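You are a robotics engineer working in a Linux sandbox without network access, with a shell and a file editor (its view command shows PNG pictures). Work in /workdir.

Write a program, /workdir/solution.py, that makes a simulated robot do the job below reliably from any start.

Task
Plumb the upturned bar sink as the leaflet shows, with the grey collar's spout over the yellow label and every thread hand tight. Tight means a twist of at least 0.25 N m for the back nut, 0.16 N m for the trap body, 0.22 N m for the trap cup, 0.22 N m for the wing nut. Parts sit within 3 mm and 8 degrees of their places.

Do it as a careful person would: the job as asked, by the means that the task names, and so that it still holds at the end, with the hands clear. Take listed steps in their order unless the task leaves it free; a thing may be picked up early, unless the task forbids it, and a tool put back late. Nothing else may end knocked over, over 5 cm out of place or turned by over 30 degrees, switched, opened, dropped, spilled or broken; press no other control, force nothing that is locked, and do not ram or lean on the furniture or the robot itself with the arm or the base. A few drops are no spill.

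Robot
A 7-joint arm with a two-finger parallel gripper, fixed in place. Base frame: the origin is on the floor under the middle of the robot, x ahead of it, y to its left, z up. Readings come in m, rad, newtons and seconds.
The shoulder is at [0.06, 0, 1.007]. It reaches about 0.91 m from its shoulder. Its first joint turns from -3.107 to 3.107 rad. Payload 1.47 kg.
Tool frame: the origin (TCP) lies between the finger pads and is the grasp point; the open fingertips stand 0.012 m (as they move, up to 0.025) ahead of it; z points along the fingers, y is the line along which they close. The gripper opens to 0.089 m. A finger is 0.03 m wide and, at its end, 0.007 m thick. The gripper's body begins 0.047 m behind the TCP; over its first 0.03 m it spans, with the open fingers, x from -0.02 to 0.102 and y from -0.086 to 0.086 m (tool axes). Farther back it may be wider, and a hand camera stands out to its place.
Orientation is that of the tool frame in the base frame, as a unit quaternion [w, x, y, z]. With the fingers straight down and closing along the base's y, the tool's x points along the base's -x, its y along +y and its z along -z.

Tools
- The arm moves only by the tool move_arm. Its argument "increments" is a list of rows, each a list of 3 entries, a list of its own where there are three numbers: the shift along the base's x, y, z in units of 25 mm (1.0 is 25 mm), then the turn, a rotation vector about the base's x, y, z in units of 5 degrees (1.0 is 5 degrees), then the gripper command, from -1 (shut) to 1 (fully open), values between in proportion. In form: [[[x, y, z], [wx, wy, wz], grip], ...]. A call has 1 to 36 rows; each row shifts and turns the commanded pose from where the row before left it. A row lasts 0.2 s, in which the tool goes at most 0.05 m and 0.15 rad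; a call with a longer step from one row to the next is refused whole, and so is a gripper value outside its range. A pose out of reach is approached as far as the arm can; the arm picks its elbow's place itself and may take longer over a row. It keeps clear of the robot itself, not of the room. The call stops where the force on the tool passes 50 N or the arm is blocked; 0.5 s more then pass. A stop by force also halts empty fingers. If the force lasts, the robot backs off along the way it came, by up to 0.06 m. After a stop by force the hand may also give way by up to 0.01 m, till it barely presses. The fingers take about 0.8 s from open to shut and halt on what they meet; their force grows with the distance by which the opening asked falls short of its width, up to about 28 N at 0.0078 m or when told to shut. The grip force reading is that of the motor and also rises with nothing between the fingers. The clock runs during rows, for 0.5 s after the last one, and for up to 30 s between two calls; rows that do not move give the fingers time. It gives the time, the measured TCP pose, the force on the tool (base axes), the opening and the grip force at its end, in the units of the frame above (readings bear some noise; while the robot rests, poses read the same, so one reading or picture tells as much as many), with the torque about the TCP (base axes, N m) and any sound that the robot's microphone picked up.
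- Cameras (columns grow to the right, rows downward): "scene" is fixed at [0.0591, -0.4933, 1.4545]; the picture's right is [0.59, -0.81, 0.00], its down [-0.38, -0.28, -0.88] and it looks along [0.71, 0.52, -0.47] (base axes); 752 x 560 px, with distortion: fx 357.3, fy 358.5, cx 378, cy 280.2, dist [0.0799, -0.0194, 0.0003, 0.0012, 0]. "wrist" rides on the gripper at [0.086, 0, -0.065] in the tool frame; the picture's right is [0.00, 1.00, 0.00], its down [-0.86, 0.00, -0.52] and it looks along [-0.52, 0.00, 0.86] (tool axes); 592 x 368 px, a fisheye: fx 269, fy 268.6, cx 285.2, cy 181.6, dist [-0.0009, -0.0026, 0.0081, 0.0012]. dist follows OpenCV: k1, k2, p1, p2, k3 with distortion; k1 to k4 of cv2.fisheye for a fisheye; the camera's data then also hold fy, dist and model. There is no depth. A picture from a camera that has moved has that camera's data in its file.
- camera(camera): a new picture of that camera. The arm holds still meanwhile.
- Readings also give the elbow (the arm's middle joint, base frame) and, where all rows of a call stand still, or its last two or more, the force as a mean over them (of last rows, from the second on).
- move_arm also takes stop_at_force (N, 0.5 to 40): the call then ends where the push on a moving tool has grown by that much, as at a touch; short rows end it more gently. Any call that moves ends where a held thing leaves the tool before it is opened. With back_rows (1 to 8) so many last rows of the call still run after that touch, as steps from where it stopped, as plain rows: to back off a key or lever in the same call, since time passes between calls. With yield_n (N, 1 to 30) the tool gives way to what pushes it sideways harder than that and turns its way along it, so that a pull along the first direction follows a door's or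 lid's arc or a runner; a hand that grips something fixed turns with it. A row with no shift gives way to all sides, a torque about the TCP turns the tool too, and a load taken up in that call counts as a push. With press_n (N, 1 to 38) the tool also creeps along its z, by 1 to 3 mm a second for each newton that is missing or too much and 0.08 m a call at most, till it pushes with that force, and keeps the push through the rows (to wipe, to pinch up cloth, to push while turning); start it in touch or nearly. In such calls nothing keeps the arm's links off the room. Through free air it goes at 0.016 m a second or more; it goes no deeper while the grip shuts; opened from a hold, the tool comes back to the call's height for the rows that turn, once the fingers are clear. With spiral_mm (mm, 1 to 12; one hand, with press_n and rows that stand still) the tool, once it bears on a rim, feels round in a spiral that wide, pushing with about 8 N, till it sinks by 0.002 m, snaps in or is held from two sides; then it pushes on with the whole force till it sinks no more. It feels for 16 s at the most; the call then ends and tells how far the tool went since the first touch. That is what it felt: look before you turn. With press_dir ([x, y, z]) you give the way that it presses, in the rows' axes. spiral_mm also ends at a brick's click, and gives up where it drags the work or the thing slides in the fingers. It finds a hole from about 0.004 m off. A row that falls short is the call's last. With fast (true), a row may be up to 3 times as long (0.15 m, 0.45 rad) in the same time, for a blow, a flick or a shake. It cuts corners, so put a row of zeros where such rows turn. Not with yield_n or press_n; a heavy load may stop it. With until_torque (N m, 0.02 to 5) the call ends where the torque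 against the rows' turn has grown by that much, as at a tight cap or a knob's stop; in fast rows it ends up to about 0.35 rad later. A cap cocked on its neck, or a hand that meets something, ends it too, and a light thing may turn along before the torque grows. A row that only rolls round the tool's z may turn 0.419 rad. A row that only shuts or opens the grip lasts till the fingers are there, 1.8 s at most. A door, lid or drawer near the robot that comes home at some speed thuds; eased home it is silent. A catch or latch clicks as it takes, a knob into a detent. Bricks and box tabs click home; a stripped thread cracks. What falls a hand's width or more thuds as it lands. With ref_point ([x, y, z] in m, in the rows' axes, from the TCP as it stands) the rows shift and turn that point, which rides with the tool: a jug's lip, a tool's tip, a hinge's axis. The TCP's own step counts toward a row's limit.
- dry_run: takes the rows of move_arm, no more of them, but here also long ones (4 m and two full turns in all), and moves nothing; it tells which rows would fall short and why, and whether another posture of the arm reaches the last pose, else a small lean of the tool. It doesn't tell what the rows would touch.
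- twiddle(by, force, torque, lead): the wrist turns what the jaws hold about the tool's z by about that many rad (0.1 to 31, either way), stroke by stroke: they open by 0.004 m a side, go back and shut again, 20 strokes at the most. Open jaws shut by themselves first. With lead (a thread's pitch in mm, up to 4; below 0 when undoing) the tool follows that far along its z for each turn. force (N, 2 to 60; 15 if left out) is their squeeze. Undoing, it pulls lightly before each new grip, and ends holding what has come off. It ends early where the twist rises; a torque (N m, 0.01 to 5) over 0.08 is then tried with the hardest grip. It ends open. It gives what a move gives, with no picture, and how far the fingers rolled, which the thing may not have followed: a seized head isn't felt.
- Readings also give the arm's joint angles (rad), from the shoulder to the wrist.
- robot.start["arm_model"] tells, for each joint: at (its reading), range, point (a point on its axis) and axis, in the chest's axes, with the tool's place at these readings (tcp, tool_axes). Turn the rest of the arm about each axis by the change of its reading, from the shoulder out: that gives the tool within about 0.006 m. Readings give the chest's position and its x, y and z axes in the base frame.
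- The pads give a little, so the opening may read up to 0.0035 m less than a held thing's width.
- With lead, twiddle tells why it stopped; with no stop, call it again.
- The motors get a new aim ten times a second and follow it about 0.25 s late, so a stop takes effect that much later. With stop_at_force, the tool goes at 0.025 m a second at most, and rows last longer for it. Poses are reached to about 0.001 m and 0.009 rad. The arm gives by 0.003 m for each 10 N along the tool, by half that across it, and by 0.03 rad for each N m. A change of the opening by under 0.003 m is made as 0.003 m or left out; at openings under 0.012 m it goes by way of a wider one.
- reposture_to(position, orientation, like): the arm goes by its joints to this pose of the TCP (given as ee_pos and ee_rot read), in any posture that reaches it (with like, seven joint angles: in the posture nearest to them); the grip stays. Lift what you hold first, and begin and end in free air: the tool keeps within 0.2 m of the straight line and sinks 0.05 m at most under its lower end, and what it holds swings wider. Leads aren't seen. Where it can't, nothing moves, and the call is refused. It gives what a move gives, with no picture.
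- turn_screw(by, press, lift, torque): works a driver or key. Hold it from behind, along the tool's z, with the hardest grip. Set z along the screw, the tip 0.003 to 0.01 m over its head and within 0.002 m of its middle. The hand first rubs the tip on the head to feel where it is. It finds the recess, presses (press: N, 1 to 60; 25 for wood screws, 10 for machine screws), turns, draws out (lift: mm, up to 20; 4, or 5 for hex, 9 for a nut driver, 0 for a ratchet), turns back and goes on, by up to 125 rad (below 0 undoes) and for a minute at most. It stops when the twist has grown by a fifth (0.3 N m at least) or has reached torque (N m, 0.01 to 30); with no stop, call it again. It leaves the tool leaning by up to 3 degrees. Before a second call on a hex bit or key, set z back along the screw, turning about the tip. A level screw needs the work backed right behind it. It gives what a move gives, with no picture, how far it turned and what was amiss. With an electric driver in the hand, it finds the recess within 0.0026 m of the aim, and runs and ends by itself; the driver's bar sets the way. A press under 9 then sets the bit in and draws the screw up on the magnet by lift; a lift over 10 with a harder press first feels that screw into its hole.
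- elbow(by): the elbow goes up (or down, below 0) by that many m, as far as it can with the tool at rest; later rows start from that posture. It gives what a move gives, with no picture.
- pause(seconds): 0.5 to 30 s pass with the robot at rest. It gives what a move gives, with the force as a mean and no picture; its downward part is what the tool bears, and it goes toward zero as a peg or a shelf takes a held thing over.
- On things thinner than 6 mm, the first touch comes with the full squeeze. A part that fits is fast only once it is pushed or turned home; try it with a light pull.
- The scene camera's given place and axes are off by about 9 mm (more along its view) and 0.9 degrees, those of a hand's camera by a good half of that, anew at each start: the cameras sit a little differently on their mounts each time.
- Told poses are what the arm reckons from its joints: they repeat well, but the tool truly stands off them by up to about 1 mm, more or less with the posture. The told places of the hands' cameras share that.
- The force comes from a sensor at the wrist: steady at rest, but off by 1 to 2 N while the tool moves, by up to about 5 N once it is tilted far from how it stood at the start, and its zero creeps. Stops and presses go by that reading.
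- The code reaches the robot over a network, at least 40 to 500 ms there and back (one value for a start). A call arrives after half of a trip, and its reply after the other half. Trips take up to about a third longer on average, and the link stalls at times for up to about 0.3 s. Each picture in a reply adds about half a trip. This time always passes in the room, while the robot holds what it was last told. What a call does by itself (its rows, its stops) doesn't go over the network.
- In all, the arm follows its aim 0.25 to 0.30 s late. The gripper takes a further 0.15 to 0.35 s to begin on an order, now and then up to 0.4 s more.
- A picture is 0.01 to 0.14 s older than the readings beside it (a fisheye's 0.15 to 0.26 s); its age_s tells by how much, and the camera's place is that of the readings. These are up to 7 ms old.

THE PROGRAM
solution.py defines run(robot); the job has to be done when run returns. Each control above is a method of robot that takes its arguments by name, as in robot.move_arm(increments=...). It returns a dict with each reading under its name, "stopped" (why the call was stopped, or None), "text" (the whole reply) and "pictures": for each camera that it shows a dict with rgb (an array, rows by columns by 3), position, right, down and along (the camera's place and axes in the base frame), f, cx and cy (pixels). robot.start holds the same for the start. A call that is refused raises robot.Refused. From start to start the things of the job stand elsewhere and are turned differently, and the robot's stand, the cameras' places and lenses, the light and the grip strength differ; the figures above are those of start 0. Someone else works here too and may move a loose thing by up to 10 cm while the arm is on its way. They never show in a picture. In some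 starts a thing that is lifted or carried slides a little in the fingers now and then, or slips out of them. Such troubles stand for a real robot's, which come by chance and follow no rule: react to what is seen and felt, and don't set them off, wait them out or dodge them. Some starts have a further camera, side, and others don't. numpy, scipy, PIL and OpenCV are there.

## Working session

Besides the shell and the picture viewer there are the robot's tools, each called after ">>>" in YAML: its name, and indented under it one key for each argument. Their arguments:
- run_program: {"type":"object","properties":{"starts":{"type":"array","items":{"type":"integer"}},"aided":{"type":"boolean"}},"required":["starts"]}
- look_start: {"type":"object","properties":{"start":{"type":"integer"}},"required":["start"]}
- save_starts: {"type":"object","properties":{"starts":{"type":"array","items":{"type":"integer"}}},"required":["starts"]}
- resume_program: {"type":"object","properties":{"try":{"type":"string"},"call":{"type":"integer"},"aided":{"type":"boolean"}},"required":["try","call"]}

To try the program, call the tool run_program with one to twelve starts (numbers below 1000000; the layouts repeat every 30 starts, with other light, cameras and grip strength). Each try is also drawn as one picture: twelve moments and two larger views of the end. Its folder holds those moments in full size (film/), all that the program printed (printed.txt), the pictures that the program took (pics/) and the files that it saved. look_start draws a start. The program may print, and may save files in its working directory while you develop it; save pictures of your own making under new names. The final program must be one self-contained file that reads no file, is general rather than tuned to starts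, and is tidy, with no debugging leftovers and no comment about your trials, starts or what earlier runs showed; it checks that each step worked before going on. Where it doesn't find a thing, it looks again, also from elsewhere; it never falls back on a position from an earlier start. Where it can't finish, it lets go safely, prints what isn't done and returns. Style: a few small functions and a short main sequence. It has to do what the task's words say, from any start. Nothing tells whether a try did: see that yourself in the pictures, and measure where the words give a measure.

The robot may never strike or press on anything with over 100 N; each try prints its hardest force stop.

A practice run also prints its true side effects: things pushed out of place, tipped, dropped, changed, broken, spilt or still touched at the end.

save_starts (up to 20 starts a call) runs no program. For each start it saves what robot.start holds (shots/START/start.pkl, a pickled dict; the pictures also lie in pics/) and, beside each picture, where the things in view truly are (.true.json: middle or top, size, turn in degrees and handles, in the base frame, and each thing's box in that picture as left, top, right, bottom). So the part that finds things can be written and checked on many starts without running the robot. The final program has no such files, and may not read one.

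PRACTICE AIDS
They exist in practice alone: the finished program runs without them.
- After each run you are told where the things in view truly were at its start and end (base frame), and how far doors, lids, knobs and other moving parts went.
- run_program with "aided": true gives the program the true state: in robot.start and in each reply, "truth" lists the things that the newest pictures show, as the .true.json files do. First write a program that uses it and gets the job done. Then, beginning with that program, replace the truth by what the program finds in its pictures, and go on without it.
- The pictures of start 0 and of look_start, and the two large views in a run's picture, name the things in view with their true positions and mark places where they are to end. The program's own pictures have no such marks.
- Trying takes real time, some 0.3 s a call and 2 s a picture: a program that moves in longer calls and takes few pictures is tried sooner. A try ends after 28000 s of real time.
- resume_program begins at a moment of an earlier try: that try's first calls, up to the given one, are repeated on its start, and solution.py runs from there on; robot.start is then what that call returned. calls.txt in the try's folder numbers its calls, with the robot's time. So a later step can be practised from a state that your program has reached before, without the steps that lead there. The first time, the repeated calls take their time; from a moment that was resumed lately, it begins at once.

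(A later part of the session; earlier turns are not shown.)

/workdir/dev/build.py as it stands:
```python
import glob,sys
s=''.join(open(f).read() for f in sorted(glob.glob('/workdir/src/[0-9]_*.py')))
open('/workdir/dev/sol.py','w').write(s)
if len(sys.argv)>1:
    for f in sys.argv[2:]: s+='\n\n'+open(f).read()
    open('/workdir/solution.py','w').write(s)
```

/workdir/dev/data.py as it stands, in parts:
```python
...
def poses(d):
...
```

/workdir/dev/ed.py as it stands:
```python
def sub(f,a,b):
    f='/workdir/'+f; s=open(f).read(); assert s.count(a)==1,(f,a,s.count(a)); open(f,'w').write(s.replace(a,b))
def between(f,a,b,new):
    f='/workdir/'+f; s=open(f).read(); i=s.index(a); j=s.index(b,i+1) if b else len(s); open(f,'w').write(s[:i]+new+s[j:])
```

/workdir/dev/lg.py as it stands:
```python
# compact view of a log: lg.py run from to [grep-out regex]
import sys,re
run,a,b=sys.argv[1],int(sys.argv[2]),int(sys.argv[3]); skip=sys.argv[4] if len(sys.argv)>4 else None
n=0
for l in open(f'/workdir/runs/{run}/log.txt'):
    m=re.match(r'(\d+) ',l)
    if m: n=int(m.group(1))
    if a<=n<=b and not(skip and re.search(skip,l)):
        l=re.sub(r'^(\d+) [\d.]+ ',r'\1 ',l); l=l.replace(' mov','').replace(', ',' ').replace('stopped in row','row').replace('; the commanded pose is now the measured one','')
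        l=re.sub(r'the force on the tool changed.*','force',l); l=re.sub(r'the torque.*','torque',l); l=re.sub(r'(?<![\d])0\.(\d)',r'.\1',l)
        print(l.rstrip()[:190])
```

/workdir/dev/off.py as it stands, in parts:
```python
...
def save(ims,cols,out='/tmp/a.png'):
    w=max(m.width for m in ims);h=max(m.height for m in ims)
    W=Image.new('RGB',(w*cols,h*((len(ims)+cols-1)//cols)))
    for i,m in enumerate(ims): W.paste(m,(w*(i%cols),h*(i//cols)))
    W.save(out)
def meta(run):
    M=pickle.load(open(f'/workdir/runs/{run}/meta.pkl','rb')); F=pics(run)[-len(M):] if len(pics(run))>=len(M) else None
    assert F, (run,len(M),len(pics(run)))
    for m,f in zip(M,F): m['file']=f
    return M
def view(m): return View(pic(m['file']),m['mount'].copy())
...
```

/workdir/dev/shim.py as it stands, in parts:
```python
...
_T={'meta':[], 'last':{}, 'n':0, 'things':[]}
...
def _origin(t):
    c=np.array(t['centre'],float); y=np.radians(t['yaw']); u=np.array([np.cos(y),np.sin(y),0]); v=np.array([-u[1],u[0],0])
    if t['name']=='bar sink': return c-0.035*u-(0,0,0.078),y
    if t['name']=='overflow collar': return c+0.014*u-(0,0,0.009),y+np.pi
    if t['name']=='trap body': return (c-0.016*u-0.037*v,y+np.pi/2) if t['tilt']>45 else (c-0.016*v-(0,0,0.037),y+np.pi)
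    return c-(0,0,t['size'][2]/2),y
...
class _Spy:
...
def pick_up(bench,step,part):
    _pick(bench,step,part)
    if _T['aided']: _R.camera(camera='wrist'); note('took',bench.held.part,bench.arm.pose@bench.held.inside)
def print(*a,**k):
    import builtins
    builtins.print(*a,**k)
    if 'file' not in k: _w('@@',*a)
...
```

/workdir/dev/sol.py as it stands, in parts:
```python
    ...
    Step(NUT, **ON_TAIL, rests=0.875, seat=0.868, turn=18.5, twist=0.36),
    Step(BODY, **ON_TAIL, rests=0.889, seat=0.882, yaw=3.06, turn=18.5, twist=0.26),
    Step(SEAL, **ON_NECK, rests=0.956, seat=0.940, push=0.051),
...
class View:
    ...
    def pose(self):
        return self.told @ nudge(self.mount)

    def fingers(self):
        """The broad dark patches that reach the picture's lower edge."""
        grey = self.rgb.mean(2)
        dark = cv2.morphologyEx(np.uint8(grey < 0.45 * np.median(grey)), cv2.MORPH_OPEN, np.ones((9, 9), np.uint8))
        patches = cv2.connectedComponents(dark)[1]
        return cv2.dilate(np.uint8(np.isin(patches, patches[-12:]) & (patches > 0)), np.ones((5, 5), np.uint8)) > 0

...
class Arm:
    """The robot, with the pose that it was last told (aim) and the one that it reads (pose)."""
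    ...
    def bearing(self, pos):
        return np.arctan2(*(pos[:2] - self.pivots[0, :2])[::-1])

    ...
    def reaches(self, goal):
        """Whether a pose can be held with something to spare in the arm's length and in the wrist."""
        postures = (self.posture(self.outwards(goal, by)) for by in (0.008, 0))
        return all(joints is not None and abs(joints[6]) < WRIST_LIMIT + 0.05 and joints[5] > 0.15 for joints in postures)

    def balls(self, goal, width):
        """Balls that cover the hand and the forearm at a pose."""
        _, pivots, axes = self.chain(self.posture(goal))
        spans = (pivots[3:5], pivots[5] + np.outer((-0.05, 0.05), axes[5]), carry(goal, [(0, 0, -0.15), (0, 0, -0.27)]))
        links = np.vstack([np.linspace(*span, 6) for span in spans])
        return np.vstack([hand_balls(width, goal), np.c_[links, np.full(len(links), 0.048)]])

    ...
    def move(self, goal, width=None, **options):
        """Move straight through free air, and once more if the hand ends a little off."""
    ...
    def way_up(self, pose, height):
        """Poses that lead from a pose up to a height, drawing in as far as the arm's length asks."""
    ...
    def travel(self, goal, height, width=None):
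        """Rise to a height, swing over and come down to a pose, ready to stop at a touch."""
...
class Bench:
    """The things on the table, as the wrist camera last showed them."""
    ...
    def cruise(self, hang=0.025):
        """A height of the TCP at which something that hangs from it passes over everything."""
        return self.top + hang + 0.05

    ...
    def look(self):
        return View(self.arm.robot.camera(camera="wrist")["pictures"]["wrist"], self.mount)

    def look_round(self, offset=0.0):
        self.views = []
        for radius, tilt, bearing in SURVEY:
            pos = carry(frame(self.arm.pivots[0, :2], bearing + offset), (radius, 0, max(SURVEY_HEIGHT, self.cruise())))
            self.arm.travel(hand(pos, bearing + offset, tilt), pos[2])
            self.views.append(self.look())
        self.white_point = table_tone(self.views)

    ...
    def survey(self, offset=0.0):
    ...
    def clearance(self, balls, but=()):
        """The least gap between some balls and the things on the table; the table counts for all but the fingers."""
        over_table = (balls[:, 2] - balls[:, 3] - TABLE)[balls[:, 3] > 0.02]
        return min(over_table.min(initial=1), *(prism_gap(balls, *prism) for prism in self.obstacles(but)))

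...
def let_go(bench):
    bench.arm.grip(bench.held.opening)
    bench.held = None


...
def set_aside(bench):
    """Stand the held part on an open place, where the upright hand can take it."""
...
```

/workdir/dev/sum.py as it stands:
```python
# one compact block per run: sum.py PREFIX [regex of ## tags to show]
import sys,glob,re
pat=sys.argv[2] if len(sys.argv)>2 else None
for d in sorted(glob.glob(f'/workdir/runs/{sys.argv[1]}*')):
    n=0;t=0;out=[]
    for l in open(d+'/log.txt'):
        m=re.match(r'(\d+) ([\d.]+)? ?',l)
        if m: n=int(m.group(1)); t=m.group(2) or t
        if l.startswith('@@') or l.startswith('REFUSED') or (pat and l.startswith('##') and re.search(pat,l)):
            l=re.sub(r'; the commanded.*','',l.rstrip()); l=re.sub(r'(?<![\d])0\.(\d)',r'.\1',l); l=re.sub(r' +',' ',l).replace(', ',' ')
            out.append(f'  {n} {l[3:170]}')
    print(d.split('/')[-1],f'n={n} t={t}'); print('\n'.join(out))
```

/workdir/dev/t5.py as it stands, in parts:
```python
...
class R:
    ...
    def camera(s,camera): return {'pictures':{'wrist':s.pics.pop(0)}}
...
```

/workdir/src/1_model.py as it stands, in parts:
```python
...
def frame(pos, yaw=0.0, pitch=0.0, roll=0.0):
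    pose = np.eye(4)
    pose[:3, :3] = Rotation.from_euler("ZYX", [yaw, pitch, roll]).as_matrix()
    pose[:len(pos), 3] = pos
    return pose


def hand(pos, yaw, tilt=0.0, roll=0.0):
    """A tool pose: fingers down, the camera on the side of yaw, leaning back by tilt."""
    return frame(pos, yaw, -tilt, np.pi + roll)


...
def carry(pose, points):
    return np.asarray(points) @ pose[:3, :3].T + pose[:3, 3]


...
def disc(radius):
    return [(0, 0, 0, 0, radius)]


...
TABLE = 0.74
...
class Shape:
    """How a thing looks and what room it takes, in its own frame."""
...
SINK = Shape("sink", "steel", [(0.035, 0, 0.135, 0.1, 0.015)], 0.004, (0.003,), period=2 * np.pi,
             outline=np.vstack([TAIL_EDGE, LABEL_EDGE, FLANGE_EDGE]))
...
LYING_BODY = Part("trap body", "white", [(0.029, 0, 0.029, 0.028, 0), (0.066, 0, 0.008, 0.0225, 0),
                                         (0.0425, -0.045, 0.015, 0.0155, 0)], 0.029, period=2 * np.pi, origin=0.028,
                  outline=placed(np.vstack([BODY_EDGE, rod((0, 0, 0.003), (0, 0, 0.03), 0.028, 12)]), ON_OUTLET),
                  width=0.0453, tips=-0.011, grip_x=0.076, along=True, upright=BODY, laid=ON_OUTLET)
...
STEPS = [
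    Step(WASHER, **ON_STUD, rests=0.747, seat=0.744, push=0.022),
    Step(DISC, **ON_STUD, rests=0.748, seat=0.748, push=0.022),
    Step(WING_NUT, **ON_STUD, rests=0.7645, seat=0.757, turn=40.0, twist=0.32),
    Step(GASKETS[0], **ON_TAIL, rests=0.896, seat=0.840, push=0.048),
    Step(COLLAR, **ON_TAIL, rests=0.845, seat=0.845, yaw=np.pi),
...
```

```bash
cd /workdir; python3 dev/sum.py 037_start15[125] "locate.*gasket|hook|push|wings"; python3 - <<'E'
import sys; sys.path.insert(0,'/workdir/dev')
from off import *
ims=[]
for r in ('037_start152','037_start155'):
    M=[m for m in meta(r) if m['who'].endswith('hover')]
    for m in M[3:5]:
        v=view(m); a=v.picture['rgb'].copy(); a[v.fingers()]//=2; a[v.fingers(),2]=120; ims.append(Image.fromarray(a))
save(ims,2)
E
```

```text
037_start151 n=793 t=1391.8
  71 push blue washer over=-.07
  106 push clamp disc over=-.27
  140 wings wing nut share=.62 at [.4754 .1275 .7643] yaw 57.1 ERR [.4 .5 .3] -2.9 tilt 0
  234 locate lower black gasket score=.02 share=.23 at [.4047 .4533 .756 ] yaw .0 ERR [ 4.7 -7.7 .5] 91.0 tilt 0
  234 lower black gasket: it is not where it was seen
  261 locate lower black gasket score=.02 share=.65 at [.4003 .4603 .756 ] yaw .0 ERR [ .3 -.7 .5] 91.0 tilt 0
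  261 lower black gasket: it is not where it was seen
  288 locate lower black gasket score=.7 share=.72 at [.4001 .4598 .756 ] yaw .0 ERR [ .1 -1.2 .5] 91.0 tilt 0
  309 hook lower black gasket at [.4743 .2701 .8935] yaw -18.9 ERR [ 42.3 26.1 -47. ] 94.1 tilt 0
  311 hook lower black gasket at [.473 .2726 .893 ] yaw -18.9 ERR [ 41. 28.6 -47.5] 94.1 tilt 0
  319 push lower black gasket over=-.18
  384 locate upper black gasket score=.66 share=.67 at [.4024 .5361 .756 ] yaw .0 ERR [ .4 -.9 .5] 91.0 tilt 0
  399 hook upper black gasket at [.4748 .2699 .8922] yaw -12.1 ERR [ .8 -3.1 52.7] 99.9 tilt 0
  401 hook upper black gasket at [.4729 .2717 .8927] yaw -12.2 ERR [-1.1 -1.3 53.2] 99.8 tilt 0
  409 push upper black gasket over=-.42
  418 back nut: it is not where it was seen
  652 hook red seal at [.4745 .27 .954 ] yaw -18.0 ERR [ 42.5 26. -46. ] 91.0 tilt 1
  654 hook red seal at [.473 .2725 .9532] yaw -18.0 ERR [ 41. 28.5 -46.8] 91.0 tilt 1
  662 push red seal over=.29
  699 push dip tube over=-.09
  793 All parts are fitted.
037_start152 n=352 t=626.5
  77 push blue washer over=.03
  109 push clamp disc over=-.19
  144 wings wing nut share=.64 at [.5068 .201 .7643] yaw 53.4 ERR [-.2 1. .3] -2.6 tilt 0
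  226 locate lower black gasket score=.07 share=.66 at [.4075 .4191 .756 ] yaw .0 ERR [-.5 .1 .5] 102.0 tilt 0
  226 lower black gasket: it is not where it was seen
  251 locate lower black gasket score=.08 share=.61 at [.4074 .4195 .756 ] yaw .0 ERR [-.6 .5 .5] 102.0 tilt 0
  251 lower black gasket: it is not where it was seen
  276 locate lower black gasket score=.05 share=.63 at [.4075 .4195 .756 ] yaw .0 ERR [-.5 .5 .5] 102.0 tilt 0
  276 lower black gasket: it is not where it was seen
  301 locate lower black gasket score=.08 share=.64 at [.4077 .4196 .756 ] yaw .0 ERR [-.3 .6 .5] 102.0 tilt 0
  301 lower black gasket: it is not where it was seen
  326 locate lower black gasket score=.08 share=.66 at [.4074 .4194 .756 ] yaw .0 ERR [-.6 .4 .5] 102.0 tilt 0
  326 lower black gasket: it is not where it was seen
  351 locate lower black gasket score=.06 share=.68 at [.4076 .4192 .756 ] yaw .0 ERR [-.4 .2 .5] 102.0 tilt 0
  351 lower black gasket: it is not where it was seen
  352 Not done: lower black gasket overflow collar upper black gasket back nut trap body red seal dip tube trap cup
037_start155 n=364 t=724.0
  72 push blue washer over=-.27
  106 push clamp disc over=-.37
  144 wings wing nut share=.64 at [.4812 .0093 .7643] yaw 52.2 ERR [-.8 -.7 .3] -6.8 tilt 0
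  238 locate lower black gasket score=.0 share=.18 at [.3901 .3906 .756 ] yaw .0 ERR [13.1 -1.4 .5] 86.0 tilt 0
  238 lower black gasket: it is not where it was seen
  263 locate lower black gasket score=.0 share=.17 at [.3901 .3902 .756 ] yaw .0 ERR [13.1 -1.8 .5] 86.0 tilt 0
  263 lower black gasket: it is not where it was seen
  288 locate lower black gasket score=.01 share=.24 at [.3832 .392 .756 ] yaw .0 ERR [6.2 0. .5] 86.0 tilt 0
  288 lower black gasket: it is not where it was seen
  313 locate lower black gasket score=.0 share=.23 at [.3829 .3918 .756 ] yaw .0 ERR [ 5.9 -.2 .5] 86.0 tilt 0
  313 lower black gasket: it is not where it was seen
  338 locate lower black gasket score=.01 share=.2 at [.3902 .3903 .756 ] yaw .0 ERR [13.2 -1.7 .5] 86.0 tilt 0
  338 lower black gasket: it is not where it was seen
  363 locate lower black gasket score=.01 share=.15 at [.3902 .3909 .756 ] yaw .0 ERR [13.2 -1.1 .5] 86.0 tilt 0
  363 lower black gasket: it is not where it was seen
  364 Not done: lower black gasket overflow collar upper black gasket back nut trap body red seal dip tube trap cup
```

View /tmp/a.png

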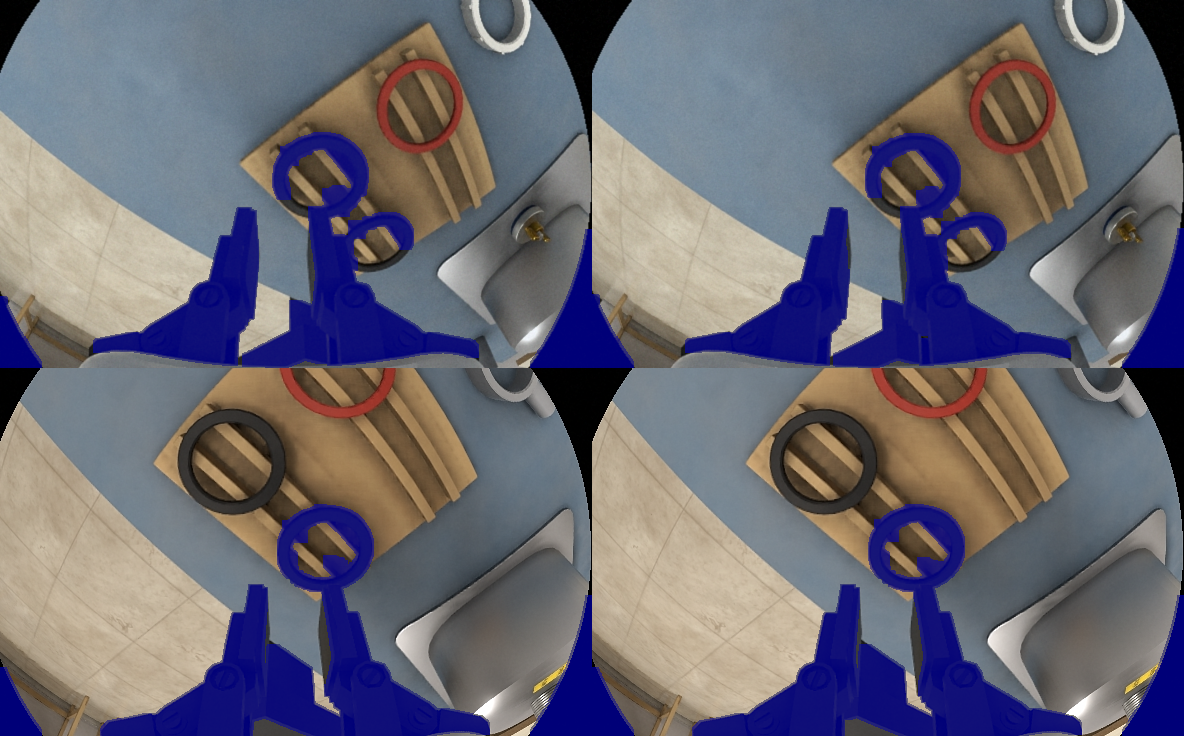

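```bash
cd /workdir; cat > /tmp/p.py <<'E'
from ed import *
M,S,A,B,P,F=['src/'+n+'.py' for n in ('1_model','2_sight','3_arm','4_bench','5_pick','6_fit')]
sub(S,'''        patches = cv2.connectedComponents(dark)[1]
''','''        dark[:int(self.picture["cy"]) + 20] = 0
        patches = cv2.connectedComponents(dark)[1]
''')
sub(S,'"""The broad dark patches that reach the picture\'s lower edge."""','"""The broad dark patches that reach from the picture\'s lower edge up to the fingertips."""')
sub(M,"yaw=3.06","yaw=3.1")
E
cd dev; PYTHONPATH=. python3 /tmp/p.py; cd ..; python3 dev/sum.py 037_start151 "(body|tube|cup|seal|back nut|track)" | grep -v survey | tail -n 52; python3 dev/lg.py 037_start151 680 745 "travel|settle" | cut -c1-150
```

```text
  486 plan back nut share=.62 shift=[-.57 .22 -0. ] at [.431 .2448 .941 ] yaw 41.4 ERR [-0. -.2 -0. ] -136.6 tilt 0
  496 track sink share=1.0 at [.4735 .2722 .74 ] yaw -89.6 ERR [.2 .2 0. ] -.6 tilt 0
  503 stroke back nut turned=7.08 twist=.03
  510 stroke back nut turned=12.8 twist=.02
  517 stroke back nut turned=18.49 twist=.06
  529 stroke back nut turned=18.67 twist=.46
  531 fitted back nut bar sink [.474 .237 .818] -89.0 0 | back nut [.473 .272 .874] 174.0 0 t=906.4 n=531
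  537 locate trap body score=.5 share=.58 at [.6172 .1731 .768 ] yaw -3.8 ERR [.3 .2 3. ] -.8 tilt 90
  541 took trap body at [.6172 .1734 .768 ] yaw -3.8 ERR [-0. -.2 3. ] .2 tilt 90
  563 locate trap body score=.45 share=.75 at [ .6316 -.0302 .74 ] yaw 68.9 ERR [ .5 -1. 0. ] -.1 tilt 0
  568 took trap body at [ .6316 -.0298 .74 ] yaw 68.9 ERR [ .5 -.5 -0. ] -.1 tilt 0
  573 track sink share=.88 at [.4734 .272 .74 ] yaw -89.5 ERR [0. 0. 0.] -.5 tilt 0
  573 hold trap body at [.4255 .2606 .9408] yaw 85.9 ERR [ 1.4 -.6 -.2] -.1 tilt 0
  573 plan trap body share=.42 shift=[-2.08 -.06 2.1 ] at [.4234 .2601 .9387] yaw 85.9 ERR [-.6 -1. -2.3] -.1 tilt 0
  583 track sink share=.73 at [.4732 .272 .74 ] yaw -89.8 ERR [-.2 -1. 0. ] -.8 tilt 0
  589 stroke trap body turned=7.07 twist=.03
  599 stroke trap body turned=12.83 twist=.03
  609 stroke trap body turned=18.57 twist=.13
  622 stroke trap body turned=18.78 twist=.26
  624 fitted trap body bar sink [.474 .237 .818] -89.0 0 | trap body [.489 .272 .92] -91.0 0 t=1083.2 n=624
  631 locate red seal score=.51 share=.73 at [.478 .5347 .756 ] yaw .0 ERR [-0. -.3 0. ] 91.0 tilt 0
  641 took red seal at [.4785 .5343 .756 ] yaw .0 ERR [ .5 -.7 0. ] 91.0 tilt 0
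  649 track sink share=.75 at [.4733 .2719 .74 ] yaw -89.6 ERR [-0. -.1 0. ] -.6 tilt 0
  649 hold red seal at [.4315 .2441 1.0004] yaw -18.2 ERR [-.5 .1 .4] 90.8 tilt 1
  649 plan red seal share=.49 shift=[-.37 .21 0. ] at [.4313 .2437 1.0004] yaw -18.2 ERR [-.7 -.3 .4] 90.8 tilt 1
  652 hook red seal at [.4745 .27 .954 ] yaw -18.0 ERR [ 42.5 26. -46. ] 91.0 tilt 1
  654 hook red seal at [.473 .2725 .9532] yaw -18.0 ERR [ 41. 28.5 -46.8] 91.0 tilt 1
  659 track sink share=.77 at [.4735 .2722 .74 ] yaw -89.5 ERR [.2 .2 0. ] -.5 tilt 0
  662 push red seal over=.29
  664 fitted red seal bar sink [.474 .237 .818] -89.0 0 | red seal [.473 .272 .943] -108.0 0 t=1148.8 n=664
  668 locate dip tube score=.31 share=.9 at [.3292 .0418 .74 ] yaw .0 ERR [ .2 -.2 .5] 28.0 tilt 0
  676 took dip tube at [.3292 .0421 .74 ] yaw -.0 ERR [ .2 .1 -.5] 28.0 tilt 0
  680 track sink share=1.0 at [.4734 .2722 .74 ] yaw -89.7 ERR [-0. .2 0. ] -.7 tilt 0
  680 hold dip tube at [.4324 .2439 1.0011] yaw 24.4 ERR [ .4 -.1 .6] 28.4 tilt 0
  680 plan dip tube share=.46 shift=[-.07 -.21 -0. ] at [.4322 .2441 1.0011] yaw 24.4 ERR [.2 .1 .6] 28.4 tilt 0
  692 track sink share=.73 at [.4729 .2717 .74 ] yaw -90.4 ERR [-.5 -.3 0. ] -1.4 tilt 0
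  699 push dip tube over=-.09
  701 fitted dip tube bar sink [.474 .237 .818] -89.0 0 | dip tube [.473 .272 .944] -9.0 0 t=1205.2 n=701
  708 locate trap cup score=.53 share=.74 at [.7828 .0077 .74 ] yaw .0 ERR [ .8 -.3 .5] -150.0 tilt 0
  714 took trap cup at [.7828 .0081 .74 ] yaw -.0 ERR [ .8 .1 -.5] -150.0 tilt 0
  738 locate trap cup score=.51 share=.63 at [ .6606 -.0303 .74 ] yaw .0 ERR [ .6 -.3 .5] -74.0 tilt 0
  742 took trap cup at [ .6606 -.0302 .74 ] yaw .0 ERR [ .6 -.2 -.5] -75.0 tilt 0
  747 track sink share=.79 at [.4725 .2721 .74 ] yaw -90.3 ERR [-.8 .1 0. ] -1.3 tilt 0
  747 hold trap cup at [.4314 .244 1.0265] yaw 36.0 ERR [.4 0. 0. ] -75.0 tilt 0
  747 plan trap cup share=.48 shift=[-.52 .28 -0. ] at [.4311 .2435 1.0265] yaw 36.0 ERR [ .1 -.5 0. ] -75.0 tilt 0
  757 track sink share=.67 at [.4732 .2717 .74 ] yaw -89.8 ERR [ .8 -.3 0. ] -.8 tilt 0
  763 stroke trap cup turned=7.09 twist=.03
  769 stroke trap cup turned=12.88 twist=-.01
  777 stroke trap cup turned=18.66 twist=-.03
  790 stroke trap cup turned=19.03 twist=.32
  792 fitted trap cup bar sink [.473 .237 .818] -89.0 0 | trap cup [.473 .272 .973] 99.0 0 t=1390.4 n=792
  793 All parts are fitted.
680 line_up>sight_post camera
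## track sink share=1.0 at [.4734 .2722 .74  ] yaw -89.7 ERR [-0.   .2  0. ] -.7 tilt 0
## hold dip tube  at [.4324 .2439 1.0011] yaw 24.4 ERR [ .4 -.1  .6] 28.4 tilt 0
## plan dip tube share=.46 shift=[-.07 -.21 -0.  ] at [.4322 .2441 1.0011] yaw 24.4 ERR [.2 .1 .6] 28.4 tilt 0
681 line_up [.4742 .2717 1.0619] y.58 t0 j.00 F[-1.2 -.1 -.2] T.02 o.0316 g20.9
682 line_up [.4743 .2719 1.0416] y.58 t0 j.00 F[-1.2 -.2 .1] T.03 o.0316 g21.3
687 lower>feel [.473 .2724 .9871] y.58 t0 j.01 F[-1.0 -.1 .0] T.02 o.0313 g20.2
688 let_go>grip [.4731 .2724 .9872] y.58 t0 j.01 F[-1.0 -.1 .1] T.02 o.0464 g.1
692 look_again>sight_post camera
## track sink share=.73 at [.4729 .2717 .74  ] yaw -90.4 ERR [-.5 -.3  0. ] -1.4 tilt 0
693 push_home>roll [.4312 .2445 1.046] y.58 t0 j-.00 F[-1.0 -.2 .1] T.02 o.0464 g.1
694 push_home [.4732 .2724 1.0212] y.58 t0 j.01 F[-1.0 -.1 -.1] T.02 o.0196 g.0
699 push_home>feel [.4734 .2718 1.0067] y.58 t1 j.01 F[-5.0 -2.4 16.3] T.03 o.0201 g.8
## push dip tube over=-.09
700 push_home [.4729 .2719 1.0217] y.58 t0 j.01 F[-.7 -.1 -.2] T.02 o.032 g.1
701 note camera
## fitted dip tube  bar sink [.474 .237 .818] -89.0 0 | dip tube [.473 .272 .944] -9.0 0 t=1205.2 n=701
708 pick_up>pick_up>hover camera
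## locate trap cup score=.53 share=.74 at [.7828 .0077 .74  ] yaw .0 ERR [ .8 -.3  .5] -150.0 tilt 0
709 pick_up>pick_up [.7816 .007 .8322] y.21 t5 j-.22 F[-1.3 -.1 -.1] T.01 o.0721 g.0
710 pick_up>pick_up [.7806 .0077 .8287] y.21 t5 j-.22 F[-1.1 -.2 .1] T.02 o.0721 g.1
712 pick_up>pick_up>feel [.7805 .0075 .7966] y.21 t5 j-.22 F[-.9 -.1 .3] T.01 o.0721 g.0
713 pick_up>pick_up>grip [.7803 .0075 .7965] y.21 t5 j-.22 F[-1.1 .0 .8] T.02 o.0571 g20.4
714 pick_up camera
## took trap cup  at [.7828 .0081 .74  ] yaw -.0 ERR [ .8  .1 -.5] -150.0 tilt 0
727 set_aside>feel [.6594 -.028 .7965] y-1.10 t5 j1.13 F[-1.0 -.4 .6] T.03 o.0571 g20.3 STOP row 14: force
728 set_aside>let_go>grip [.6594 -.028 .7965] y-1.10 t5 j1.13 F[-1.1 -.3 .3] T.03 o.0721 g.1
729 set_aside [.6585 -.028 .8267] y-1.10 t5 j1.13 F[-1.0 -.5 .2] T.03 o.0721 g.0
738 pick_up>pick_up>hover camera
## locate trap cup score=.51 share=.63 at [ .6606 -.0303  .74  ] yaw .0 ERR [ .6 -.3  .5] -74.0 tilt 0
739 pick_up>pick_up [.6606 -.0301 .8299] y-.05 t0 j.00 F[-1.1 -.6 .2] T.01 o.0721 g.1
740 pick_up>pick_up>feel [.6605 -.0304 .7971] y-.05 t0 j.00 F[-.9 -.4 .4] T.01 o.0721 g.2
741 pick_up>pick_up>grip [.6605 -.0303 .7973] y-.05 t0 j-.00 F[-.9 -.3 1.1] T.02 o.0576 g21.2
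742 pick_up camera
## took trap cup  at [ .6606 -.0302  .74  ] yaw .0 ERR [ .6 -.2 -.5] -75.0 tilt 0
```

```bash
cd /workdir; sed -i 's/yaw=3.1,/yaw=3.22,/' src/1_model.py; cat > /tmp/e.py <<'E'
def run(robot):
    global _R
    _R=_Spy(robot); _T['aided']=True
    bench=Bench(Arm(_R)); arm=bench.arm; bench.survey()
    rng=np.random.default_rng(int(1e4*arm.pose[0,3]+1e5*bench.poses[SINK][1,3]))
    def tr(name):
        for cam in ('wrist','scene'):
            c=[t for t in robot.camera(camera=cam).get('truth',[]) if t['name']==name]
            if c: return c[0]
    def drop(step,form):
        was=bench.poses[form].copy(); pick_up(bench,step,form); h=rng.uniform(0.05,0.24)
        for p in arm.way_up(arm.aim,arm.aim[2,3]+h): arm.move(p)
        at=arm.pose@bench.held.inside
        let_go(bench); _R.pause(seconds=2); t=tr(form.name)
        print('DROP',form.name,'lying' if form.upright else 'up',f'h={h:.2f}',t and (np.round(np.array(t['centre'])-at[:3,3]*(1,1,0),3).tolist(),t['yaw'],t['tilt'],t['size']))
        return t
    fallen=[]
    for k in (9,10,2,7):
        step=STEPS[k]
        try:
            for i in range(3):
                form=bench.form(step.part)
                if form is LYING_BODY and i:
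                    pick_up(bench,step,form); set_aside(bench); form=bench.form(step.part)
                t=drop(step,form)
                if t is None: break
                o,y=_origin(t)
                same=abs(t['tilt']-(90 if form.upright else 0))<4 and o[2]<TABLE+0.03
                if not same:
                    fallen.append(t); bench.poses[Shape('x','white',disc(0.045),0.06)]=frame((*t['centre'][:2],TABLE)); break
                bench.poses[form]=frame((*o[:2],TABLE+form.origin),y*bool(form.period))
        except Trouble as e:
            print('X',step.part.name,e); arm.aim=arm.pose; t=tr(step.part.name)
            if t: fallen.append(t)
    bench.look_round()
    for t in fallen:
        c=np.array(t['centre']); b=arm.bearing(c)
        for turn,tilt in ((0,0),(1.5,0),(0,0.5)):
            p=hand(carry(frame(c,b+turn),(-0.02,0,0.11)),b+turn,tilt)
            try:
                if arm.reaches(p) and bench.clearance(arm.balls(p,0.06))>0.005: arm.travel(p,bench.cruise(),0.06); bench.look()
            except Trouble as e: print('X',e); arm.aim=arm.pose
    for p in arm.way_up(arm.aim,1.0): arm.move(p)
E
python3 dev/build.py x dev/shim.py /tmp/e.py
```

```text
(no output)
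```

>>> run_program:
  starts: [2,3,4,5,6,9,10,12]
  aided: true

```text
start 2: the program ran to its end; ended at 328 s after 198 calls; force stops 0; side effects: trap body on the floor; picture: runs/038_start2/film.png
truly, at the start (base frame, m): bar sink middle [0.501, 0.09, 0.818], turned 87.0 degrees; black gasket middle [0.408, 0.419, 0.758], turned -102.0 degrees; overflow collar middle [0.541, 0.532, 0.749], turned -22.0 degrees; black gasket middle [0.392, 0.345, 0.758], turned -102.0 degrees; dip tube middle [0.334, -0.092, 0.777], turned 163.0 degrees; red seal middle [0.482, 0.404, 0.758], turned -102.0 degrees; blue washer middle [0.467, 0.329, 0.758], turned -102.0 degrees; clamp disc middle [0.392, -0.16, 0.744], turned 9.0 degrees; back nut middle [0.575, 0.403, 0.746], turned -177.0 degrees; trap body middle [0.495, -0.285, 0.765], turned -48.0 degrees; trap cup middle [0.498, -0.154, 0.768], turned 141.0 degrees; wing nut middle [0.329, 0.22, 0.75], turned 54.0 degrees; seal rest middle [0.437, 0.374, 0.748], turned -102.0 degrees
truly, at the end (base frame, m): bar sink middle [0.501, 0.09, 0.818], turned 87.0 degrees; black gasket middle [0.408, 0.419, 0.758], turned -102.0 degrees; overflow collar middle [0.541, 0.532, 0.749], turned -22.0 degrees; black gasket middle [0.392, 0.345, 0.758], turned -102.0 degrees; dip tube middle [0.319, -0.132, 0.756], turned 158.0 degrees; red seal middle [0.482, 0.404, 0.758], turned -102.0 degrees; blue washer middle [0.467, 0.329, 0.758], turned -102.0 degrees; clamp disc middle [0.392, -0.16, 0.744], turned 9.0 degrees; back nut middle [0.575, 0.403, 0.746], turned -177.0 degrees; trap body middle [0.087, -0.257, 0.035], turned 56.0 degrees; trap cup middle [0.588, -0.387, 0.769], turned 93.0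 degrees; wing nut middle [0.353, 0.21, 0.748], turned 68.0 degrees; seal rest middle [0.437, 0.374, 0.748], turned -102.0 degrees; waste leaflet middle [0.772, 0.156, 0.873], turned -94.0 degrees
DROP dip tube up h=0.19 ([-0.02, -0.049, 0.756], 157.0, 90, [0.032, 0.032, 0.075])
DROP trap cup up h=0.19 ([0.092, -0.231, 0.769], 93.0, 90, [0.058, 0.058, 0.057])
DROP wing nut up h=0.19 ([0.0, 0.0, 0.75], 63.0, 0, [0.04, 0.018, 0.02])
DROP wing nut up h=0.09 ([0.024, -0.01, 0.748], 68.0, 128, [0.04, 0.018, 0.02])
DROP trap body lying h=0.06 ([0.035, 0.039, 0.765], -78.0, 90, [0.057, 0.089, 0.074])
DROP trap body up h=0.21 ([-0.272, 0.07, 0.035], 57.0, 52, [0.057, 0.089, 0.074])

start 3: the program ran to its end; ended at 290 s after 164 calls; force stops 0; side effects: none; picture: runs/038_start3/film.png
truly, at the start (base frame, m): bar sink middle [0.527, 0.145, 0.818], turned -90.0 degrees; black gasket middle [0.437, 0.473, 0.758], turned -116.0 degrees; overflow collar middle [0.708, 0.349, 0.749], turned -48.0 degrees; black gasket middle [0.404, 0.405, 0.758], turned -116.0 degrees; dip tube middle [0.56, -0.073, 0.777], turned -10.0 degrees; red seal middle [0.506, 0.44, 0.758], turned -116.0 degrees; blue washer middle [0.473, 0.372, 0.758], turned -116.0 degrees; clamp disc middle [0.724, -0.095, 0.744], turned 132.0 degrees; back nut middle [0.35, 0.249, 0.746], turned 161.0 degrees; trap body middle [0.733, 0.086, 0.765], turned 14.0 degrees; trap cup middle [0.457, -0.198, 0.768], turned 111.0 degrees; wing nut middle [0.355, 0.078, 0.75], turned -19.0 degrees; seal rest middle [0.455, 0.422, 0.748], turned -116.0 degrees
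truly, at the end (base frame, m): bar sink middle [0.527, 0.145, 0.818], turned -90.0 degrees; black gasket middle [0.437, 0.473, 0.758], turned -116.0 degrees; overflow collar middle [0.708, 0.349, 0.749], turned -48.0 degrees; black gasket middle [0.404, 0.405, 0.758], turned -116.0 degrees; dip tube middle [0.562, 0.007, 0.76], turned 23.0 degrees; red seal middle [0.506, 0.44, 0.758], turned -116.0 degrees; blue washer middle [0.473, 0.372, 0.758], turned -116.0 degrees; clamp disc middle [0.724, -0.095, 0.744], turned 132.0 degrees; back nut middle [0.35, 0.249, 0.746], turned 161.0 degrees; trap body middle [0.657, 0.092, 0.768], turned -2.0 degrees; trap cup middle [0.42, -0.186, 0.769], turned 69.0 degrees; wing nut middle [0.369, 0.117, 0.748], turned -24.0 degrees; waste leaflet middle [0.904, 0.197, 0.873], turned -86.0 degrees
DROP dip tube up h=0.10 ([0.01, 0.08, 0.76], -9.0, 89, [0.032, 0.032, 0.075])
DROP trap cup up h=0.24 ([-0.037, 0.014, 0.769], 69.0, 90, [0.058, 0.058, 0.057])
DROP wing nut up h=0.18 ([0.014, 0.039, 0.748], -24.0, 128, [0.04, 0.018, 0.02])
DROP trap body lying h=0.11 ([0.029, 0.065, 0.768], -2.0, 92, [0.057, 0.089, 0.074])
X trap body the hand finds no room to take it

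start 4: the program ran to its end; ended at 327 s after 187 calls; force stops 0; side effects: trap body on the floor; picture: runs/038_start4/film.png
truly, at the start (base frame, m): bar sink middle [0.51, 0.199, 0.818], turned -88.0 degrees; black gasket middle [0.417, 0.499, 0.758], turned -97.0 degrees; overflow collar middle [0.456, 0.591, 0.749], turned -11.0 degrees; black gasket middle [0.408, 0.423, 0.758], turned -97.0 degrees; dip tube middle [0.637, -0.029, 0.777], turned -100.0 degrees; red seal middle [0.492, 0.49, 0.758], turned -97.0 degrees; blue washer middle [0.483, 0.414, 0.758], turned -97.0 degrees; clamp disc middle [0.69, 0.066, 0.744], turned -111.0 degrees; back nut middle [0.594, 0.494, 0.746], turned 178.0 degrees; trap body middle [0.472, -0.033, 0.765], turned 178.0 degrees; trap cup middle [0.374, -0.112, 0.768], turned -178.0 degrees; wing nut middle [0.586, -0.07, 0.75], turned 115.0 degrees; seal rest middle [0.45, 0.456, 0.748], turned -97.0 degrees
truly, at the end (base frame, m): bar sink middle [0.51, 0.199, 0.818], turned -88.0 degrees; black gasket middle [0.417, 0.499, 0.758], turned -97.0 degrees; overflow collar middle [0.456, 0.591, 0.749], turned -11.0 degrees; black gasket middle [0.408, 0.423, 0.758], turned -97.0 degrees; dip tube middle [0.711, -0.203, 0.756], turned 147.0 degrees; red seal middle [0.492, 0.49, 0.758], turned -97.0 degrees; blue washer middle [0.483, 0.414, 0.758], turned -97.0 degrees; clamp disc middle [0.69, 0.066, 0.744], turned -111.0 degrees; back nut middle [0.594, 0.494, 0.746], turned 178.0 degrees; trap body middle [0.285, -0.458, 0.025], turned -86.0 degrees; trap cup middle [0.326, -0.349, 0.769], turned -176.0 degrees; wing nut middle [0.586, -0.069, 0.75], turned 122.0 degrees
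DROP dip tube up h=0.08 ([0.092, -0.176, 0.756], 147.0, 90, [0.032, 0.032, 0.075])
DROP trap cup up h=0.17 ([-0.059, -0.217, 0.769], 164.0, 90, [0.058, 0.058, 0.057])
DROP wing nut up h=0.17 ([0.001, -0.001, 0.75], 121.0, 0, [0.04, 0.018, 0.02])
DROP wing nut up h=0.16 ([0.001, -0.001, 0.75], 126.0, 0, [0.04, 0.018, 0.02])
DROP wing nut up h=0.23 ([0.0, -0.001, 0.75], 122.0, 0, [0.04, 0.018, 0.02])
DROP trap body lying h=0.19 ([-0.204, -0.462, 0.025], -86.0, 90, [0.057, 0.089, 0.074])
X trap body it is not where it was seen

start 5: the program ran to its end; ended at 322 s after 183 calls; force stops 0; side effects: none; picture: runs/038_start5/film.png
truly, at the start (base frame, m): bar sink middle [0.482, 0.12, 0.818], turned -90.0 degrees; black gasket middle [0.371, 0.468, 0.758], turned -86.0 degrees; overflow collar middle [0.555, 0.413, 0.749], turned 117.0 degrees; black gasket middle [0.377, 0.392, 0.758], turned -86.0 degrees; dip tube middle [0.681, 0.148, 0.777], turned 128.0 degrees; red seal middle [0.447, 0.474, 0.758], turned -86.0 degrees; blue washer middle [0.452, 0.398, 0.758], turned -86.0 degrees; clamp disc middle [0.649, -0.109, 0.744], turned -94.0 degrees; back nut middle [0.589, 0.547, 0.746], turned -132.0 degrees; trap body middle [0.507, -0.175, 0.765], turned -113.0 degrees; trap cup middle [0.353, -0.127, 0.768], turned -174.0 degrees; wing nut middle [0.324, 0.047, 0.75], turned -100.0 degrees
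truly, at the end (base frame, m): bar sink middle [0.482, 0.12, 0.818], turned -90.0 degrees; black gasket middle [0.371, 0.468, 0.758], turned -86.0 degrees; overflow collar middle [0.555, 0.413, 0.749], turned 117.0 degrees; black gasket middle [0.377, 0.392, 0.758], turned -86.0 degrees; dip tube middle [0.693, 0.13, 0.756], turned 90.0 degrees; red seal middle [0.447, 0.474, 0.758], turned -86.0 degrees; blue washer middle [0.452, 0.398, 0.758], turned -86.0 degrees; clamp disc middle [0.649, -0.109, 0.744], turned -94.0 degrees; back nut middle [0.589, 0.547, 0.746], turned -132.0 degrees; trap body middle [0.554, -0.214, 0.777], turned -81.0 degrees; trap cup middle [0.396, -0.035, 0.772], turned 126.0 degrees; wing nut middle [0.389, 0.049, 0.754], turned -104.0 degrees
DROP dip tube up h=0.23 ([0.088, 0.0, 0.756], 90.0, 90, [0.032, 0.032, 0.075])
DROP trap cup up h=0.19 ([0.044, 0.092, 0.772], 126.0, 167, [0.058, 0.058, 0.057])
DROP wing nut up h=0.23 ([0.0, 0.0, 0.75], -90.0, 0, [0.04, 0.018, 0.02])
DROP wing nut up h=0.06 ([0.001, -0.001, 0.75], -87.0, 0, [0.04, 0.018, 0.02])
DROP wing nut up h=0.10 ([0.066, 0.003, 0.754], -104.0, 0, [0.04, 0.018, 0.02])
DROP trap body lying h=0.06 ([0.075, -0.067, 0.777], -81.0, 156, [0.057, 0.089, 0.074])

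start 6: the program ran to its end; ended at 304 s after 181 calls; force stops 0; side effects: none; picture: runs/038_start6/film.png
truly, at the start (base frame, m): bar sink middle [0.616, 0.073, 0.818], turned 94.0 degrees; black gasket middle [0.542, 0.385, 0.758], turned -100.0 degrees; overflow collar middle [0.743, 0.331, 0.749], turned -142.0 degrees; black gasket middle [0.529, 0.311, 0.758], turned -100.0 degrees; dip tube middle [0.689, -0.233, 0.777], turned -48.0 degrees; red seal middle [0.616, 0.372, 0.758], turned -100.0 degrees; blue washer middle [0.603, 0.298, 0.758], turned -100.0 degrees; clamp disc middle [0.587, -0.261, 0.744], turned -141.0 degrees; back nut middle [0.418, 0.268, 0.746], turned 56.0 degrees; trap body middle [0.492, -0.207, 0.765], turned -82.0 degrees; trap cup middle [0.669, -0.151, 0.768], turned -130.0 degrees; wing nut middle [0.44, 0.054, 0.75], turned 112.0 degrees; seal rest middle [0.573, 0.342, 0.748], turned -100.0 degrees
truly, at the end (base frame, m): bar sink middle [0.616, 0.073, 0.818], turned 94.0 degrees; black gasket middle [0.542, 0.385, 0.758], turned -100.0 degrees; overflow collar middle [0.743, 0.331, 0.749], turned -142.0 degrees; black gasket middle [0.529, 0.311, 0.758], turned -100.0 degrees; dip tube middle [0.553, -0.246, 0.755], turned -16.0 degrees; red seal middle [0.616, 0.372, 0.758], turned -100.0 degrees; blue washer middle [0.603, 0.298, 0.758], turned -100.0 degrees; clamp disc middle [0.587, -0.261, 0.744], turned -141.0 degrees; back nut middle [0.418, 0.268, 0.746], turned 56.0 degrees; trap body middle [0.492, -0.207, 0.765], turned -82.0 degrees; trap cup middle [0.715, -0.101, 0.768], turned 52.0 degrees; wing nut middle [0.46, 0.07, 0.748], turned 128.0 degrees
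DROP dip tube up h=0.06 ([-0.034, -0.051, 0.755], -16.0, 90, [0.032, 0.032, 0.075])
DROP trap cup up h=0.10 ([0.111, 0.033, 0.768], 52.0, 89, [0.058, 0.058, 0.057])
DROP wing nut up h=0.14 ([-0.0, -0.0, 0.75], 122.0, 0, [0.04, 0.018, 0.02])
DROP wing nut up h=0.08 ([0.0, -0.0, 0.75], 128.0, 0, [0.04, 0.018, 0.02])
DROP wing nut up h=0.09 ([0.022, 0.016, 0.748], 128.0, 128, [0.04, 0.018, 0.02])
X trap body the hand finds no room to take it

start 9: the program ran to its end; ended at 386 s after 223 calls; force stops 0; side effects: trap body on the floor; picture: runs/038_start9/film.png
truly, at the start (base frame, m): bar sink middle [0.489, 0.124, 0.818], turned 1.0 degrees; black gasket middle [0.427, 0.387, 0.758], turned -90.0 degrees; overflow collar middle [0.69, 0.356, 0.749], turned 37.0 degrees; black gasket middle [0.427, 0.311, 0.758], turned -90.0 degrees; dip tube middle [0.654, -0.179, 0.777], turned -134.0 degrees; red seal middle [0.503, 0.387, 0.758], turned -90.0 degrees; blue washer middle [0.503, 0.311, 0.758], turned -90.0 degrees; clamp disc middle [0.499, -0.304, 0.744], turned -172.0 degrees; back nut middle [0.389, 0.504, 0.746], turned -68.0 degrees; trap body middle [0.467, -0.108, 0.765], turned -56.0 degrees; trap cup middle [0.608, -0.064, 0.768], turned -152.0 degrees; wing nut middle [0.385, -0.252, 0.75], turned -75.0 degrees
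truly, at the end (base frame, m): bar sink middle [0.489, 0.124, 0.818], turned 1.0 degrees; black gasket middle [0.427, 0.387, 0.758], turned -90.0 degrees; overflow collar middle [0.69, 0.356, 0.749], turned 37.0 degrees; black gasket middle [0.427, 0.311, 0.758], turned -90.0 degrees; dip tube middle [0.583, -0.224, 0.756], turned 168.0 degrees; red seal middle [0.503, 0.387, 0.758], turned -90.0 degrees; blue washer middle [0.503, 0.311, 0.758], turned -90.0 degrees; clamp disc middle [0.499, -0.304, 0.744], turned -172.0 degrees; back nut middle [0.389, 0.504, 0.746], turned -68.0 degrees; trap body middle [0.635, -0.469, 0.025], turned 56.0 degrees; trap cup middle [0.75, 0.037, 0.769], turned -59.0 degrees; wing nut middle [0.409, -0.242, 0.748], turned -79.0 degrees
DROP dip tube up h=0.15 ([-0.013, -0.063, 0.756], 168.0, 90, [0.032, 0.032, 0.075])
DROP trap cup up h=0.15 ([0.143, 0.101, 0.769], -59.0, 90, [0.058, 0.058, 0.057])
DROP wing nut up h=0.09 ([-0.001, 0.001, 0.75], -69.0, 0, [0.04, 0.018, 0.02])
DROP wing nut up h=0.24 ([0.023, 0.01, 0.748], -79.0, 128, [0.04, 0.018, 0.02])
DROP trap body lying h=0.20 ([0.36, -0.016, 0.765], 61.0, 90, [0.057, 0.089, 0.074])
DROP trap body up h=0.14 ([0.209, -0.046, 0.025], 56.0, 90, [0.057, 0.089, 0.074])

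start 10: the program ran to its end; ended at 287 s after 158 calls; force stops 0; side effects: none; picture: runs/038_start10/film.png
truly, at the start (base frame, m): bar sink middle [0.498, 0.193, 0.818], turned 179.0 degrees; black gasket middle [0.379, 0.477, 0.758], turned -96.0 degrees; overflow collar middle [0.583, 0.412, 0.749], turned -154.0 degrees; black gasket middle [0.371, 0.401, 0.758], turned -96.0 degrees; dip tube middle [0.611, -0.004, 0.777], turned 110.0 degrees; red seal middle [0.454, 0.469, 0.758], turned -96.0 degrees; blue washer middle [0.447, 0.393, 0.758], turned -96.0 degrees; clamp disc middle [0.585, -0.087, 0.744], turned 107.0 degrees; back nut middle [0.651, 0.513, 0.746], turned -156.0 degrees; trap body middle [0.32, -0.007, 0.765], turned -24.0 degrees; trap cup middle [0.351, -0.127, 0.768], turned 167.0 degrees; wing nut middle [0.637, -0.177, 0.75], turned -49.0 degrees; seal rest middle [0.413, 0.435, 0.748], turned -96.0 degrees
truly, at the end (base frame, m): bar sink middle [0.498, 0.193, 0.818], turned 179.0 degrees; black gasket middle [0.379, 0.477, 0.758], turned -96.0 degrees; overflow collar middle [0.583, 0.412, 0.749], turned -154.0 degrees; black gasket middle [0.371, 0.401, 0.758], turned -96.0 degrees; dip tube middle [0.411, 0.042, 0.756], turned 147.0 degrees; red seal middle [0.454, 0.469, 0.758], turned -96.0 degrees; blue washer middle [0.447, 0.393, 0.758], turned -96.0 degrees; clamp disc middle [0.585, -0.087, 0.744], turned 107.0 degrees; back nut middle [0.651, 0.513, 0.746], turned -156.0 degrees; trap body middle [0.32, -0.007, 0.765], turned -24.0 degrees; trap cup middle [0.351, -0.127, 0.768], turned 167.0 degrees; wing nut middle [0.567, -0.182, 0.748], turned -58.0 degrees
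DROP dip tube up h=0.06 ([-0.2, 0.046, 0.756], 147.0, 90, [0.032, 0.032, 0.075])
X trap cup the hand finds no room to take it
DROP wing nut up h=0.20 ([0.0, 0.0, 0.75], -40.0, 0, [0.04, 0.018, 0.02])
DROP wing nut up h=0.23 ([-0.0, 0.0, 0.75], -48.0, 0, [0.04, 0.018, 0.02])
DROP wing nut up h=0.24 ([-0.028, -0.018, 0.748], -58.0, 128, [0.04, 0.018, 0.02])
X trap body it is not where it was seen

start 12: the program crashed; ended at 357 s after 221 calls; force stops 0; side effects: none; picture: runs/038_start12/film.png
truly, at the start (base frame, m): bar sink middle [0.477, 0.195, 0.818], turned -90.0 degrees; black gasket middle [0.476, 0.499, 0.758], turned -86.0 degrees; overflow collar middle [0.662, 0.351, 0.749], turned -65.0 degrees; black gasket middle [0.482, 0.423, 0.758], turned -86.0 degrees; dip tube middle [0.62, 0.003, 0.777], turned 39.0 degrees; red seal middle [0.552, 0.505, 0.758], turned -86.0 degrees; blue washer middle [0.558, 0.429, 0.758], turned -86.0 degrees; clamp disc middle [0.65, 0.128, 0.744], turned -113.0 degrees; back nut middle [0.686, 0.226, 0.746], turned 24.0 degrees; trap body middle [0.521, -0.037, 0.765], turned -71.0 degrees; trap cup middle [0.465, -0.142, 0.768], turned 85.0 degrees; wing nut middle [0.536, -0.119, 0.75], turned 147.0 degrees
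truly, at the end (base frame, m): bar sink middle [0.477, 0.195, 0.818], turned -90.0 degrees; black gasket middle [0.476, 0.499, 0.758], turned -86.0 degrees; overflow collar middle [0.662, 0.351, 0.749], turned -65.0 degrees; black gasket middle [0.482, 0.423, 0.758], turned -86.0 degrees; dip tube middle [0.61, 0.089, 0.756], turned -7.0 degrees; red seal middle [0.552, 0.505, 0.758], turned -86.0 degrees; blue washer middle [0.558, 0.429, 0.758], turned -86.0 degrees; clamp disc middle [0.65, 0.128, 0.744], turned -113.0 degrees; back nut middle [0.686, 0.226, 0.746], turned 24.0 degrees; trap body middle [0.338, -0.203, 0.765], turned -134.0 degrees; trap cup middle [0.477, -0.078, 0.768], turned -57.0 degrees; wing nut middle [0.522, -0.139, 0.748], turned 146.0 degrees
~~~~~~~^^
Refused: it found no way there; nothing moved

During handling of the above exception, another exception occurred:

Traceback (most recent call last):
  File "solution.py", line 557, in swing
    self.read(self.robot.reposture_to(position=goal[:3, 3].tolist(), orientation=[w, x, y, z], like=joints.tolist()))
              ~~~~~~~~~~~~~~~~~~~~~~~^^^^^^^^^^^^^^^^^^^^^^^^^^^^^^^^^^^^^^^^^^^^^^^^^^^^^^^^^^^^^^^^^^^^^^^^^^^^^^^
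  File "solution.py", line 1305, in call
    try: r=getattr(s.r,name)(**k)
           ~~~~~~~~~~~~~~~~~^^^^^
Refused: it found no way there; nothing moved

During handling of the above exception, another exception occurred:

Traceback (most recent call last):
  File "solution.py", line 1379, in run
    if arm.reaches(p) and bench.clearance(arm.balls(p,0.06))>0.005: arm.travel(p,bench.cruise(),0.06); bench.look()
                                                                    ~~~~~~~~~~^^^^^^^^^^^^^^^^^^^^^^^
  File "solution.py", line 577, in travel
    self.swing(first, joints)
    ~~~~~~~~~~^^^^^^^^^^^^^^^
  File "solution.py", line 564, in swing
    self.swing(goal, joints, splits - 1)
    ~~~~~~~~~~^^^^^^^^^^^^^^^^^^^^^^^^^^
  File "solution.py", line 563, in swing
    self.swing(raised(half_way, (goal - half_way)[2, 3]), middle, splits - 1)
    ~~~~~~~~~~^^^^^^^^^^^^^^^^^^^^^^^^^^^^^^^^^^^^^^^^^^^^^^^^^^^^^^^^^^^^^^^
  File "solution.py", line 557, in swing
    self.read(self.robot.reposture_to(position=goal[:3, 3].tolist(), orientation=[w, x, y, z], like=joints.tolist()))
              ~~~~~~~~~~~~~~~~~~~~~~~^^^^^^^^^^^^^^^^^^^^^^^^^^^^^^^^^^^^^^^^^^^^^^^^^^^^^^^^^^^^^^^^^^^^^^^^^^^^^^^
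  File "solution.py", line 1305, in call
    try: r=getattr(s.r,name)(**k)
           ~~~~~~~~~~~~~~~~~^^^^^
Refused: it found no way there; nothing moved
```

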